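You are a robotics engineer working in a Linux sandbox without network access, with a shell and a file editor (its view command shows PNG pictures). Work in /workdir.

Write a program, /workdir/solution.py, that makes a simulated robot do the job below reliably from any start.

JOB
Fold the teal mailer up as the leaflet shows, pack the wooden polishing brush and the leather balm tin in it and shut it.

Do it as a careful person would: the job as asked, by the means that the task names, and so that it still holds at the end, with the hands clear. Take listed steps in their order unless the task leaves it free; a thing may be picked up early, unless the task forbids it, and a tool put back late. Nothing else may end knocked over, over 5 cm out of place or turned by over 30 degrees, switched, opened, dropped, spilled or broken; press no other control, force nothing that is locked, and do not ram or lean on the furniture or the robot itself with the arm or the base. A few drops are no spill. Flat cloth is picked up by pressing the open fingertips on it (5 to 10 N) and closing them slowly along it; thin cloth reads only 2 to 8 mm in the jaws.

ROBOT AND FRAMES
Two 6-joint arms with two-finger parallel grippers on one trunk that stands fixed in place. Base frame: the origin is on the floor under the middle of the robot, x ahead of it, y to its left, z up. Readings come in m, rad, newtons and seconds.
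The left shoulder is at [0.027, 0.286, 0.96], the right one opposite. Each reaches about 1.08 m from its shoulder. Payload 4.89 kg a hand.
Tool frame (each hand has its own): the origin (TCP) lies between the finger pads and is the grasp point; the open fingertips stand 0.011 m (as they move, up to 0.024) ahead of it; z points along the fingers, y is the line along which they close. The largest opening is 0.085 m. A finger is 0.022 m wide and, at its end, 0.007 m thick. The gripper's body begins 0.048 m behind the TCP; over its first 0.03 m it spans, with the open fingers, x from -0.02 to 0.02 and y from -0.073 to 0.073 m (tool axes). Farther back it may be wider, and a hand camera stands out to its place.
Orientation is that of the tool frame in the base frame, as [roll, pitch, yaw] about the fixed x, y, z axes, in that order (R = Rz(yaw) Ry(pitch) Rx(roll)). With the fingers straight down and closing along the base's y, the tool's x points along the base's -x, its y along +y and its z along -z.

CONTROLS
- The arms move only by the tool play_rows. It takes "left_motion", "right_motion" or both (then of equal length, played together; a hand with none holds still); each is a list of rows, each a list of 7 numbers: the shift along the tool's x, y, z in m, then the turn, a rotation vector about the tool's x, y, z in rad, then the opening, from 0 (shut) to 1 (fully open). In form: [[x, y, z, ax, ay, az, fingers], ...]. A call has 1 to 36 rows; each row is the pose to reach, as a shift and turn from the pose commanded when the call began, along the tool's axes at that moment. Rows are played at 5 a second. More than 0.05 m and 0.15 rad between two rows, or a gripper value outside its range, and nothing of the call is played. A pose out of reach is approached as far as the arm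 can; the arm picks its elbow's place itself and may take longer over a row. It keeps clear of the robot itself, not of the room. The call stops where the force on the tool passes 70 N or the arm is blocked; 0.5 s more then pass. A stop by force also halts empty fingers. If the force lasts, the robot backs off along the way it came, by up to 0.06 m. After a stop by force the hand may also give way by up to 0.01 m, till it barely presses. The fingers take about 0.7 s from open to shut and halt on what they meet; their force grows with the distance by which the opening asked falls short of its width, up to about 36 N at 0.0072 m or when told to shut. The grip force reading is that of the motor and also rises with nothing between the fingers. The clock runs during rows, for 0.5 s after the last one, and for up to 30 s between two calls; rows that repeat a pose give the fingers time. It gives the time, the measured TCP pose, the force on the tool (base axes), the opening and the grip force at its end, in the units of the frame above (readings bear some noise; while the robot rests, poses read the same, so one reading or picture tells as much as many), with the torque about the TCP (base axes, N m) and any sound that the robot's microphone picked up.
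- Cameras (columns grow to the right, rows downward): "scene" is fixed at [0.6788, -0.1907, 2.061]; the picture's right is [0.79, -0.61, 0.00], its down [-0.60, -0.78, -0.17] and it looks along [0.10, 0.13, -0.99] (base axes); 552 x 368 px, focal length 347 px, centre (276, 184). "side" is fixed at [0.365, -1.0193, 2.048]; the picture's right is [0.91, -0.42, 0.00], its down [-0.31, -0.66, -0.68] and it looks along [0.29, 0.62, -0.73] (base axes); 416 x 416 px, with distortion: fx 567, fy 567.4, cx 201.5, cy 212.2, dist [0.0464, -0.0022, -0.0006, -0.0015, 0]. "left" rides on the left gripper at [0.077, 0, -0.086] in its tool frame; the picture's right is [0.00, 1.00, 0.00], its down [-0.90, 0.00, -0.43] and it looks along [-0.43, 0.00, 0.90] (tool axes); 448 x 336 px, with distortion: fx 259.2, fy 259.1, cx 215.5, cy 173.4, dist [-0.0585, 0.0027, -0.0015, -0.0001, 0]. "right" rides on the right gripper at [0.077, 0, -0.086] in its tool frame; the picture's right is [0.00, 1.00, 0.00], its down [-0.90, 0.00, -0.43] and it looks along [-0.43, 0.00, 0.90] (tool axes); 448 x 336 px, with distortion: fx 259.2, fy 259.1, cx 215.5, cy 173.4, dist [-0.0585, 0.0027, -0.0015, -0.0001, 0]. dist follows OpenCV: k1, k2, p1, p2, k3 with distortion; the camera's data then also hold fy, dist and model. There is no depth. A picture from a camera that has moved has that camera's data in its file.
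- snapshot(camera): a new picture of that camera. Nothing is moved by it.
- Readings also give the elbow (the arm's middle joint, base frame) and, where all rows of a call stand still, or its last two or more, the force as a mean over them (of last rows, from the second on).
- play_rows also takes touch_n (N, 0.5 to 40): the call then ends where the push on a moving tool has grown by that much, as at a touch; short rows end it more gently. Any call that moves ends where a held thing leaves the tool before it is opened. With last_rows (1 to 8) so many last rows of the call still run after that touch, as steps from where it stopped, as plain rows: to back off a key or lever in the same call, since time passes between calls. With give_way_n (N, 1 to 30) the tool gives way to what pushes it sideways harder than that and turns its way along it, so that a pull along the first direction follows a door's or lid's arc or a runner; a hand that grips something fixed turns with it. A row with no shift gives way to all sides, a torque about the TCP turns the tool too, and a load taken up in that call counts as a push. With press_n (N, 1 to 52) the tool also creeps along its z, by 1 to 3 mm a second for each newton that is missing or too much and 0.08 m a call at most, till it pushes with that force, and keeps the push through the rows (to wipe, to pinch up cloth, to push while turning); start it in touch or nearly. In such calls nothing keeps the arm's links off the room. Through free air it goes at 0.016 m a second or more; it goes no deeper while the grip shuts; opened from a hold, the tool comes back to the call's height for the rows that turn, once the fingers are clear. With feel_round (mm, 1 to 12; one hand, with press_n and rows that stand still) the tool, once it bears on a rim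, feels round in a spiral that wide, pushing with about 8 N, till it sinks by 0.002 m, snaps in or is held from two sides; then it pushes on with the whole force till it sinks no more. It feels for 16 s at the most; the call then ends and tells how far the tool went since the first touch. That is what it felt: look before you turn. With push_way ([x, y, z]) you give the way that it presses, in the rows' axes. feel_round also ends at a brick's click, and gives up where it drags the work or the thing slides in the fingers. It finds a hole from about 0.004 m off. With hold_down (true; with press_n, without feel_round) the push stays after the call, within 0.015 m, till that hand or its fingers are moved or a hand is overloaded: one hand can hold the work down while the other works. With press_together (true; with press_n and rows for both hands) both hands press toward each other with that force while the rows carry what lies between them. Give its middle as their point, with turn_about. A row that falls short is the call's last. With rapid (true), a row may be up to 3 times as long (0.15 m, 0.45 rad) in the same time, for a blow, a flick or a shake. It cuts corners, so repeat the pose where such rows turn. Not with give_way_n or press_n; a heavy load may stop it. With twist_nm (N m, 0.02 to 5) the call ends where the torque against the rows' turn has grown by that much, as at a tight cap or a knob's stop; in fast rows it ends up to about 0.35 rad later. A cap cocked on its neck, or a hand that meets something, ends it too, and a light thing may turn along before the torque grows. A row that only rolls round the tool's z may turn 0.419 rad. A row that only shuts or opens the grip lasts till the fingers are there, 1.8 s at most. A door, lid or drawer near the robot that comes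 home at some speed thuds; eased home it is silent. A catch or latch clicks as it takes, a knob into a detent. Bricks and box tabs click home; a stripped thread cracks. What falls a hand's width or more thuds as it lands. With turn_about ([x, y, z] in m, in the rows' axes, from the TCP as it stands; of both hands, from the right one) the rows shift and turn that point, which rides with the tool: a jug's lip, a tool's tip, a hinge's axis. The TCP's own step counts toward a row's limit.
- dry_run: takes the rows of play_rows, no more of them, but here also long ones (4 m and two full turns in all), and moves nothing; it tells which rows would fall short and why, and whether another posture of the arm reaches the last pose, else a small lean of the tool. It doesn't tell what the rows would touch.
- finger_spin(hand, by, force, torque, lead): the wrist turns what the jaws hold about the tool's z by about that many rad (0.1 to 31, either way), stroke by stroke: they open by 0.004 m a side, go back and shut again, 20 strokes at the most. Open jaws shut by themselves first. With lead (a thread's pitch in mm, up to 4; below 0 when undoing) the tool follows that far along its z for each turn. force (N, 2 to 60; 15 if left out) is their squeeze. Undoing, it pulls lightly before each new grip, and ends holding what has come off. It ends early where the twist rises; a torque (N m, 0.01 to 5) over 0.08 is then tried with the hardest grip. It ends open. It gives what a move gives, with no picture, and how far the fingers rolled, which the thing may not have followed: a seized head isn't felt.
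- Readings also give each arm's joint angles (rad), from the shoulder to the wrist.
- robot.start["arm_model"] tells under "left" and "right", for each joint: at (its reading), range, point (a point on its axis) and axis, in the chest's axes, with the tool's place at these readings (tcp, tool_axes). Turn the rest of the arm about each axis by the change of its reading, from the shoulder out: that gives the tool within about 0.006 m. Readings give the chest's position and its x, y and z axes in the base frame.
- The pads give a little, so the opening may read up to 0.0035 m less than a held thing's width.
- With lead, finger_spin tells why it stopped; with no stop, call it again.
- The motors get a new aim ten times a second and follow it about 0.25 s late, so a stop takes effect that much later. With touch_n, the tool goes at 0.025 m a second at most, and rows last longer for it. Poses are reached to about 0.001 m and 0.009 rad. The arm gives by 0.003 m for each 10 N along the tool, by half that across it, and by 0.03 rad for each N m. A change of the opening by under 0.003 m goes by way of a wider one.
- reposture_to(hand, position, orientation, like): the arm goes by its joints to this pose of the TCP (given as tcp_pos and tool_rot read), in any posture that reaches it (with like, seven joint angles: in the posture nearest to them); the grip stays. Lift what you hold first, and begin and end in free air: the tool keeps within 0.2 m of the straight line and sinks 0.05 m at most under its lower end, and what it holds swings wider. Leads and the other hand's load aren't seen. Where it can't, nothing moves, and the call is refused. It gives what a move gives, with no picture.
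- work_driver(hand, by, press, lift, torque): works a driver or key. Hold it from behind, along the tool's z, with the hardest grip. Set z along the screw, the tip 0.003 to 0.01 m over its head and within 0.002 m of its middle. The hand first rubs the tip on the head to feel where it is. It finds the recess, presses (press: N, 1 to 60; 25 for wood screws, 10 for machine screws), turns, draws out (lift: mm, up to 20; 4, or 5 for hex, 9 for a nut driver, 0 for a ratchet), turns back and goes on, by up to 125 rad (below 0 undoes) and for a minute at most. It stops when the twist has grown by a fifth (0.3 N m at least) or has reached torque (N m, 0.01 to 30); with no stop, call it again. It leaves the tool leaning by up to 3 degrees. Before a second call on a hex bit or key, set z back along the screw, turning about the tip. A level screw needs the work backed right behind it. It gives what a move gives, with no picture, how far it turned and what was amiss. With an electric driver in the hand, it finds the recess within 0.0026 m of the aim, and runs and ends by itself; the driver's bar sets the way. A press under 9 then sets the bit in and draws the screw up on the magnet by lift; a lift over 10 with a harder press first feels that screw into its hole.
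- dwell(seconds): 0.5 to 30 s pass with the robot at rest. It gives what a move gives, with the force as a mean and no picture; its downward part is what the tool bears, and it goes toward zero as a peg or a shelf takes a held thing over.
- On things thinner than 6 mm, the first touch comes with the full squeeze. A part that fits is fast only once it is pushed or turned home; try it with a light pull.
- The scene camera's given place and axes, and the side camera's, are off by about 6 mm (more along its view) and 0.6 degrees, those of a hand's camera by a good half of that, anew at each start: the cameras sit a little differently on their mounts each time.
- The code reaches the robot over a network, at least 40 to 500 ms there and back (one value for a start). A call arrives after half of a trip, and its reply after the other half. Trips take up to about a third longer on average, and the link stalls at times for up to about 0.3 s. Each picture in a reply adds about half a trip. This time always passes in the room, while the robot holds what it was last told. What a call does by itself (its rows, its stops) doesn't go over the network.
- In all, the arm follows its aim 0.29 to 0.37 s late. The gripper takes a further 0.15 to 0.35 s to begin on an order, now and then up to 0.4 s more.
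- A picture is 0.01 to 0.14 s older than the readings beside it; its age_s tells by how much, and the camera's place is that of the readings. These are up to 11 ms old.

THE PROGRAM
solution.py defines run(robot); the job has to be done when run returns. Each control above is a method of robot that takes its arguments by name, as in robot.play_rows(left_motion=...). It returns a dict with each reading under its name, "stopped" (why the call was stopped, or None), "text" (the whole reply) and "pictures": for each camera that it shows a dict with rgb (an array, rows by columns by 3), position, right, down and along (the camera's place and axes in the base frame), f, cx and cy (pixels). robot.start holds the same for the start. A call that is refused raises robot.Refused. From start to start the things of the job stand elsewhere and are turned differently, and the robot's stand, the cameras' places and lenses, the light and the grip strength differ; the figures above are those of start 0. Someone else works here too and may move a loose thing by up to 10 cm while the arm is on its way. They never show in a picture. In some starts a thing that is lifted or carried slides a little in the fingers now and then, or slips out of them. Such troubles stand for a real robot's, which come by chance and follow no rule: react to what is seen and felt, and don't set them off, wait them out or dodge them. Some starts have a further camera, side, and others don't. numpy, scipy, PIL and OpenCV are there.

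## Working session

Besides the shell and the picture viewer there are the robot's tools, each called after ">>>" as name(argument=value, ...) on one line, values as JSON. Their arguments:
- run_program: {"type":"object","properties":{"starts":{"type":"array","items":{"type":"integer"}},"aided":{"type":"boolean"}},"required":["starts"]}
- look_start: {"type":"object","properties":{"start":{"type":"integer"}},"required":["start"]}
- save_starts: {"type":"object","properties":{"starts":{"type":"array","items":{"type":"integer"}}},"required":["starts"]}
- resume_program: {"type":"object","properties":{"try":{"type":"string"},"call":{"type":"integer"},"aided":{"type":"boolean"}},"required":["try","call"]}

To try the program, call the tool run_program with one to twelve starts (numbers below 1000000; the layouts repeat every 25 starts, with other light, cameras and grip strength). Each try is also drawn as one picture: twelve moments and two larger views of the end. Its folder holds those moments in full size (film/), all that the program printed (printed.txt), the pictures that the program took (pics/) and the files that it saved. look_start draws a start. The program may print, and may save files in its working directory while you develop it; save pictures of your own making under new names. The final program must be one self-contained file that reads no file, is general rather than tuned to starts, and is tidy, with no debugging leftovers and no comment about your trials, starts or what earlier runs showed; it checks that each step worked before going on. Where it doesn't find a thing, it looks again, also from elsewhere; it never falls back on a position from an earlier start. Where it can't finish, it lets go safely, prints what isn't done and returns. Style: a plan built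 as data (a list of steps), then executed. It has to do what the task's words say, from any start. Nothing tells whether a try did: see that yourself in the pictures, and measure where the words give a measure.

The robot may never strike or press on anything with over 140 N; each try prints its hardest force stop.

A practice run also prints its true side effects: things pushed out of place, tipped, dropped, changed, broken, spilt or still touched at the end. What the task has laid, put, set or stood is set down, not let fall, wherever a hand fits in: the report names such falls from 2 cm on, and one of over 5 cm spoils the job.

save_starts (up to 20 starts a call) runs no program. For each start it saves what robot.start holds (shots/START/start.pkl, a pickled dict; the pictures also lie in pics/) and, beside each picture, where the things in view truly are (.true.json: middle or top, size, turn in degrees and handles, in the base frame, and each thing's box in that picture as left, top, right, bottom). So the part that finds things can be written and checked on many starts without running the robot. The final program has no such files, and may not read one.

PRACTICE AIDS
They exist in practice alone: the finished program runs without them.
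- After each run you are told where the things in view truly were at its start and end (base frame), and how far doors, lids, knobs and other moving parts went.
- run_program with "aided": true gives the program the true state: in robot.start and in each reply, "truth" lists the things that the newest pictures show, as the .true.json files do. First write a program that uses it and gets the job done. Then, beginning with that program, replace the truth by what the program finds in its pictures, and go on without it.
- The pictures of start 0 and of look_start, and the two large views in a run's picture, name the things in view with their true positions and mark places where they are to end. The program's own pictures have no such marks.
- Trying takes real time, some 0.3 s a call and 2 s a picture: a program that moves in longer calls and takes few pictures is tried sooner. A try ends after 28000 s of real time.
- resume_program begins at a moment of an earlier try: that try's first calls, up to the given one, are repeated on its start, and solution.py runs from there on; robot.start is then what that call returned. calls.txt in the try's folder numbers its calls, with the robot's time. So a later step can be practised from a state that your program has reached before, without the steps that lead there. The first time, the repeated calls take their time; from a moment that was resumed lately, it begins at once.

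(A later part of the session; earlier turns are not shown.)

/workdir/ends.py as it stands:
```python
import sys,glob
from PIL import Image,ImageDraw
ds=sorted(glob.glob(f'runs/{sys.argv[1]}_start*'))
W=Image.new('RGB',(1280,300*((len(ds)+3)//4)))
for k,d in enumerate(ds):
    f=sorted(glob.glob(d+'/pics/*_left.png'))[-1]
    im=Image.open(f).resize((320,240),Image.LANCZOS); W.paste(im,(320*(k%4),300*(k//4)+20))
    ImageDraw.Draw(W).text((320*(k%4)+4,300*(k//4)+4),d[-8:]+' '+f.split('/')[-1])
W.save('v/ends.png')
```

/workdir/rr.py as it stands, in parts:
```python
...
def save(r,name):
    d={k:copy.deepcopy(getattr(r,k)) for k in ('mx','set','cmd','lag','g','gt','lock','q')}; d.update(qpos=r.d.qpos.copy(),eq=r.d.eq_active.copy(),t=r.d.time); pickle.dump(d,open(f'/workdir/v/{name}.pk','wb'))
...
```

View /workdir/v/m.png

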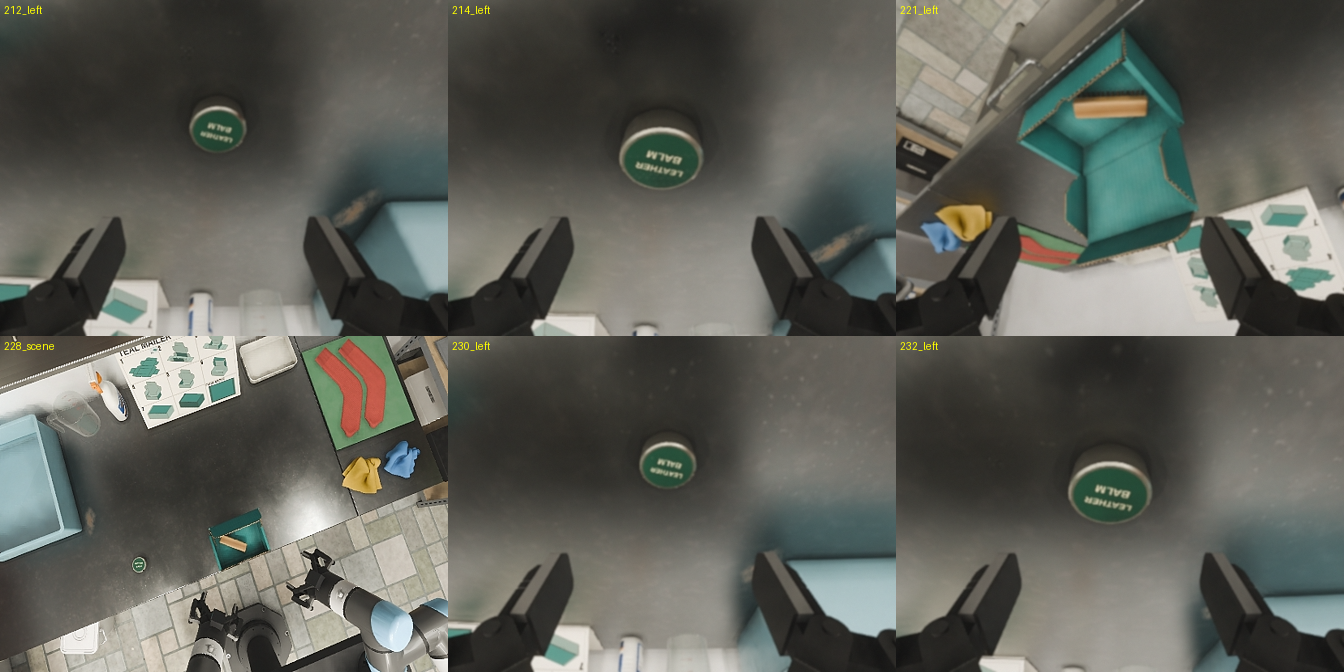

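```bash
cd /workdir && cp final_057.py solution.py && md5sum solution.py runs/058_start169/solution.py runs/057_start146/solution.py && python3 ends.py 058 && grep -n "#" solution.py | cut -c1-150
```

```text
e0f6cd6e6c1f7da46033e8e24d577dad  solution.py
e0f6cd6e6c1f7da46033e8e24d577dad  runs/058_start169/solution.py
e0f6cd6e6c1f7da46033e8e24d577dad  runs/057_start146/solution.py
16:JAWS = 85.0          # widest opening, mm
17:PAD = 11.0           # half a finger's width, mm
18:FINGER = 6.5         # a finger's thickness at its end, mm
19:STIFFNESS = 2.2      # how hard a fingertip pushes for each mm that it is held back, N
107:        self.trail = []         # both hands' poses, row by row, since they last stood clear
108:        self.bearing = {}       # how hard a hand that holds the work down is to press
196:# The mailer's dimensions in its own frame (mm): u toward the lid, v to the left.
199:BEVEL = 4.0          # how far the counter's rounded nose stands out from the line that shows
630:WALL_REST = 75.0     # where an overfolded wall springs back to, degrees
631:SETTING = 7.0        # how long a crease is held overfolded so that it takes its set, s
851:BACK_TILT = 86.0     # how the back wall stands once the side walls have caught its ears, degrees
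852:WING_SETTING = 1.0   # held overfolded this long, a wing springs back to just inside square, s
853:HINGE = np.array([HALF_DEPTH, CARD / 2]) + swing(BACK_TILT, HEIGHT)   # the lid's crease (u, w)
1083:TABLE_HEIGHT = 760.0    # where the search for the counter's height begins, mm
1084:WORK_SIDE = -35.0       # the mailer is folded this far to the left of the robot's middle, mm
1085:OVERVIEW = ((-110, 120, 280), 140, (-23, 19))     # where the hands wait and watch: place, camera's bearing, lean
1086:OVERHEAD = ((-45, 95, 250), 90, (0, 5))           # from here the whole floor shows
1087:SIDELONG = ((0, 220, 120), 90, (0, 45))           # from here the lid shows edge on
1098:        self.sights = []        # the hands' latest pictures of the mailer
1099:        self.handled = set()    # the items that have been lifted, and so may have fallen
1149:                self.state.update({key: state[key] for key in ("x", "y", "yaw")})    # look again from right above it
1259:    station: tuple = ()     # where the mailer has to lie first: depth behind the edge, slack (mm), slack (degrees)
1260:    result: dict = {}       # the crease angles that the step leaves
1261:    slack: float = 16.0     # how many degrees these may fall short
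1262:    check: Callable = None  # a closer look, with the same arguments; it returns what is amiss
```

View /workdir/v/ends.png

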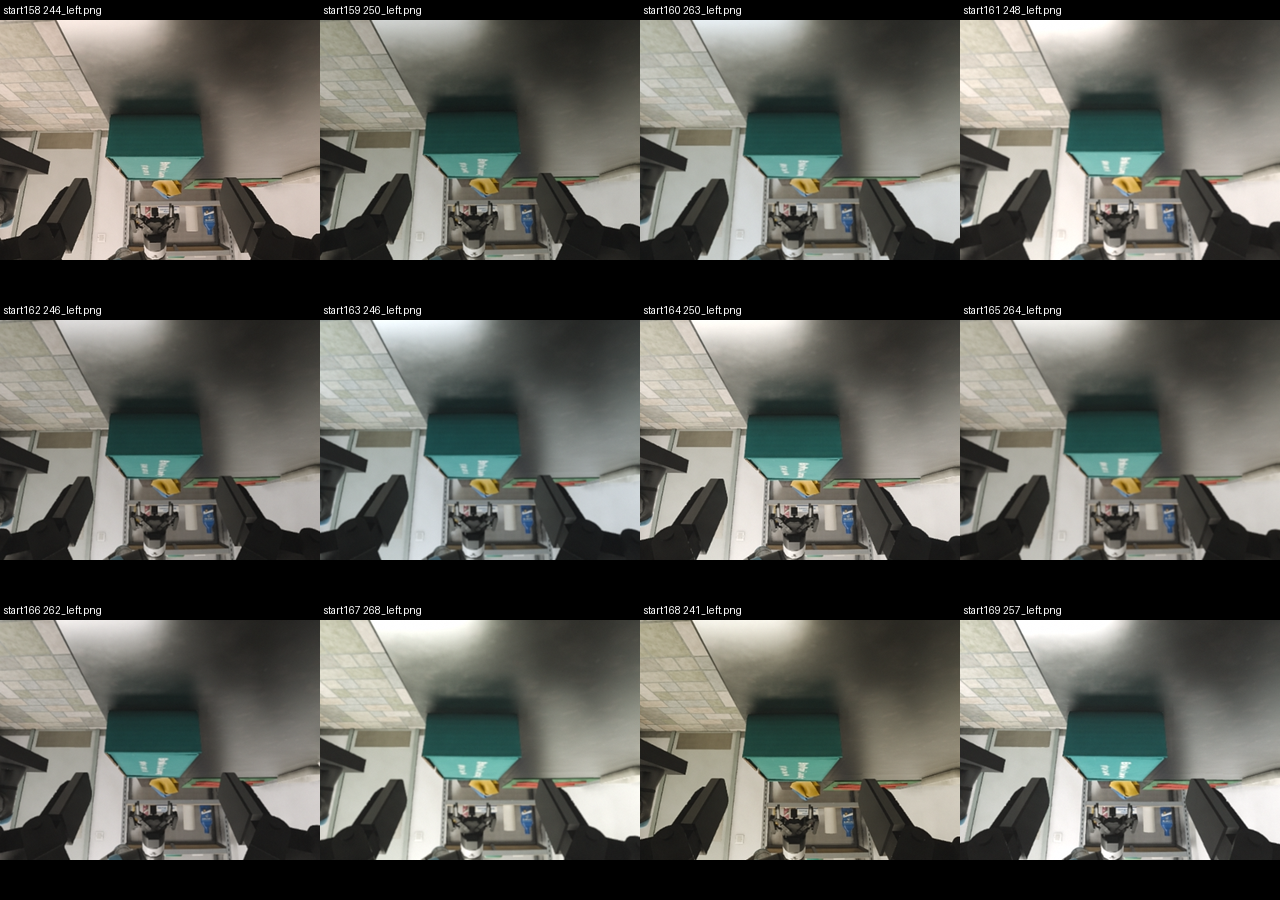

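>>> run_program(starts=[170])

```text
start 170: the program ran to its end; ended at 442 s after 217 calls; force stops 0; side effects: none; picture: runs/061_start170/film.png
truly, at the start (base frame, m): teal mailer middle [0.708, -0.025, 0.821], turned -96.0 degrees; wooden polishing brush middle [0.809, -0.349, 0.834], turned -66.0 degrees; teal mailer inside top [0.712, -0.025, 0.823], turned -96.0 degrees; leather balm tin middle [0.761, 0.29, 0.832], turned -116.0 degrees; teal mailer right front ear middle [0.602, -0.144, 0.821], turned to -0.0 degrees (shut 90.0, open 0.0); teal mailer right inner wall middle [0.688, -0.228, 0.821], turned to 0.0 degrees (shut 90.0, open 0.0); teal mailer left front ear middle [0.627, 0.112, 0.821], turned to -0.0 degrees (shut 90.0, open 0.0); teal mailer right wall top middle [0.691, -0.194, 0.821], turned to 0.0 degrees (shut 90.0, open 0.0); teal mailer right outer wall middle [0.695, -0.159, 0.821], turned to 0.0 degrees (shut 90.0, open 0.0); teal mailer left inner wall middle [0.728, 0.178, 0.821], turned to 0.0 degrees (shut 90.0, open 0.0); teal mailer left wall top middle [0.724, 0.144, 0.821], turned to 0.0 degrees (shut 90.0, open 0.0); teal mailer left outer wall middle [0.721, 0.109, 0.821], turned to 0.0 degrees (shut 90.0, open 0.0); teal mailer front wall middle [0.613, -0.016, 0.821], turned to 0.0 degrees (shut 90.0, open 0.0); teal mailer right back ear middle [0.789, -0.162, 0.821], turned to 0.0 degrees (shut 90.0, open 0.0)
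truly, at the end (base frame, m): teal mailer middle [0.674, -0.044, 0.821], turned -90.0 degrees; wooden polishing brush middle [0.678, -0.02, 0.837], turned -37.0 degrees; teal mailer inside top [0.678, -0.044, 0.823], turned -90.0 degrees; leather balm tin middle [0.699, -0.08, 0.835], turned -152.0 degrees; teal mailer left wall top middle [0.674, 0.057, 0.884], turned to 91.6 degrees (shut 90.0, open 0.0); teal mailer right wall top middle [0.675, -0.144, 0.884], turned to 92.8 degrees (shut 90.0, open 0.0); teal mailer right front ear middle [0.638, -0.144, 0.853], turned to 89.5 degrees (shut 90.0, open 0.0); teal mailer left front ear middle [0.637, 0.056, 0.853], turned to 89.5 degrees (shut 90.0, open 0.0); teal mailer right lid wing middle [0.675, -0.134, 0.859], turned to 95.1 degrees (shut 90.0, open 0.0); teal mailer left lid wing middle [0.674, 0.046, 0.859], turned to 95.1 degrees (shut 90.0, open 0.0); teal mailer right outer wall middle [0.675, -0.147, 0.853], turned to 89.6 degrees (shut 90.0, open 0.0); teal mailer left outer wall middle [0.674, 0.06, 0.853], turned to 89.6 degrees (shut 90.0, open 0.0); teal mailer left inner wall middle [0.674, 0.053, 0.853], turned to 87.7 degrees (shut 90.0, open 0.0); teal mailer right inner wall middle [0.675, -0.14, 0.853], turned to 86.6 degrees (shut 90.0, open 0.0); teal mailer lid middle [0.674, -0.044, 0.882], turned to 90.9 degrees (shut 90.0, open 0.0); teal mailer front wall middle [0.609, -0.044, 0.853], turned to 87.4 degrees (shut 90.0, open 0.0)
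truly, parts that move: teal mailer right front ear turns from 90 (shut) to 0 (open) degrees: -0 at the start, -1.1 to 154.2 on the way, 89.5 at the end; teal mailer right inner wall turns from 90 (shut) to 0 (open) degrees: 0 at the start, 0 to 109.1 on the way, 86.6 at the end; teal mailer left front ear turns from 90 (shut) to 0 (open) degrees: -0 at the start, -1.1 to 155.6 on the way, 89.5 at the end; teal mailer right wall top turns from 90 (shut) to 0 (open) degrees: 0 at the start, 0 to 98.3 on the way, 92.8 at the end; teal mailer right outer wall turns from 90 (shut) to 0 (open) degrees: 0 at the start, 0 to 90.4 on the way, 89.6 at the end; teal mailer left inner wall turns from 90 (shut) to 0 (open) degrees: 0 at the start, 0 to 109.4 on the way, 87.7 at the end; teal mailer left wall top turns from 90 (shut) to 0 (open) degrees: 0 at the start, 0 to 94.2 on the way, 91.6 at the end; teal mailer left outer wall turns from 90 (shut) to 0 (open) degrees: 0 at the start, -0.1 to 96.3 on the way, 89.6 at the end
The mailer is folded, packed and shut.
```

```bash
cd /workdir && md5sum solution.py runs/061_start170/solution.py && python3 -c "
from PIL import Image,ImageDraw
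import glob
W=Image.new('RGB',(1280,284*2))
for r,s in enumerate((160,167)):
    fs=sorted(glob.glob(f'runs/058_start{s}/pics/*_scene.png'))[-3:]
    for k,f in enumerate(fs):
        W.paste(Image.open(f).resize((426,284)),(426*k,284*r)); ImageDraw.Draw(W).text((426*k+4,284*r+4),f'{s} '+f.split('/')[-1],fill='yellow')
W.save('v/m.png')"
```

```text
e0f6cd6e6c1f7da46033e8e24d577dad  solution.py
e0f6cd6e6c1f7da46033e8e24d577dad  runs/061_start170/solution.py
```

View /workdir/v/m.png

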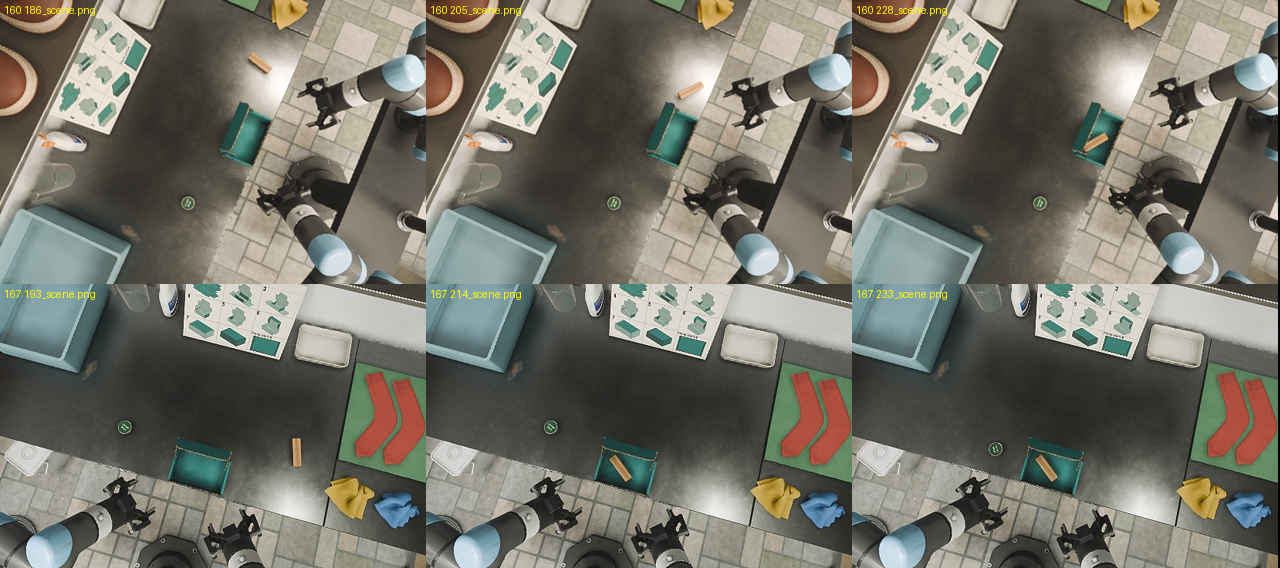

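View /workdir/runs/061_start170/film.png

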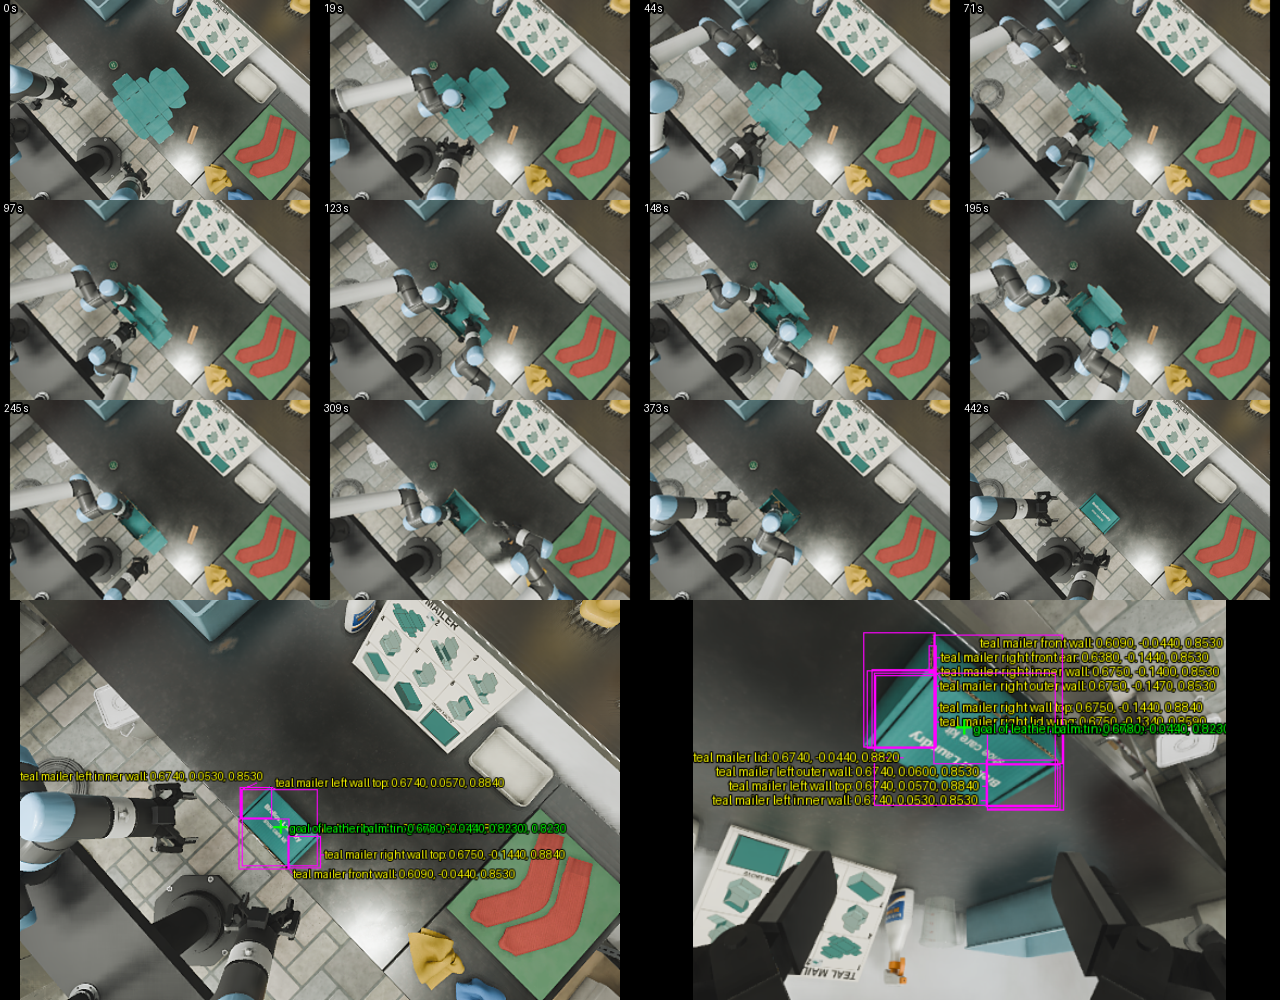

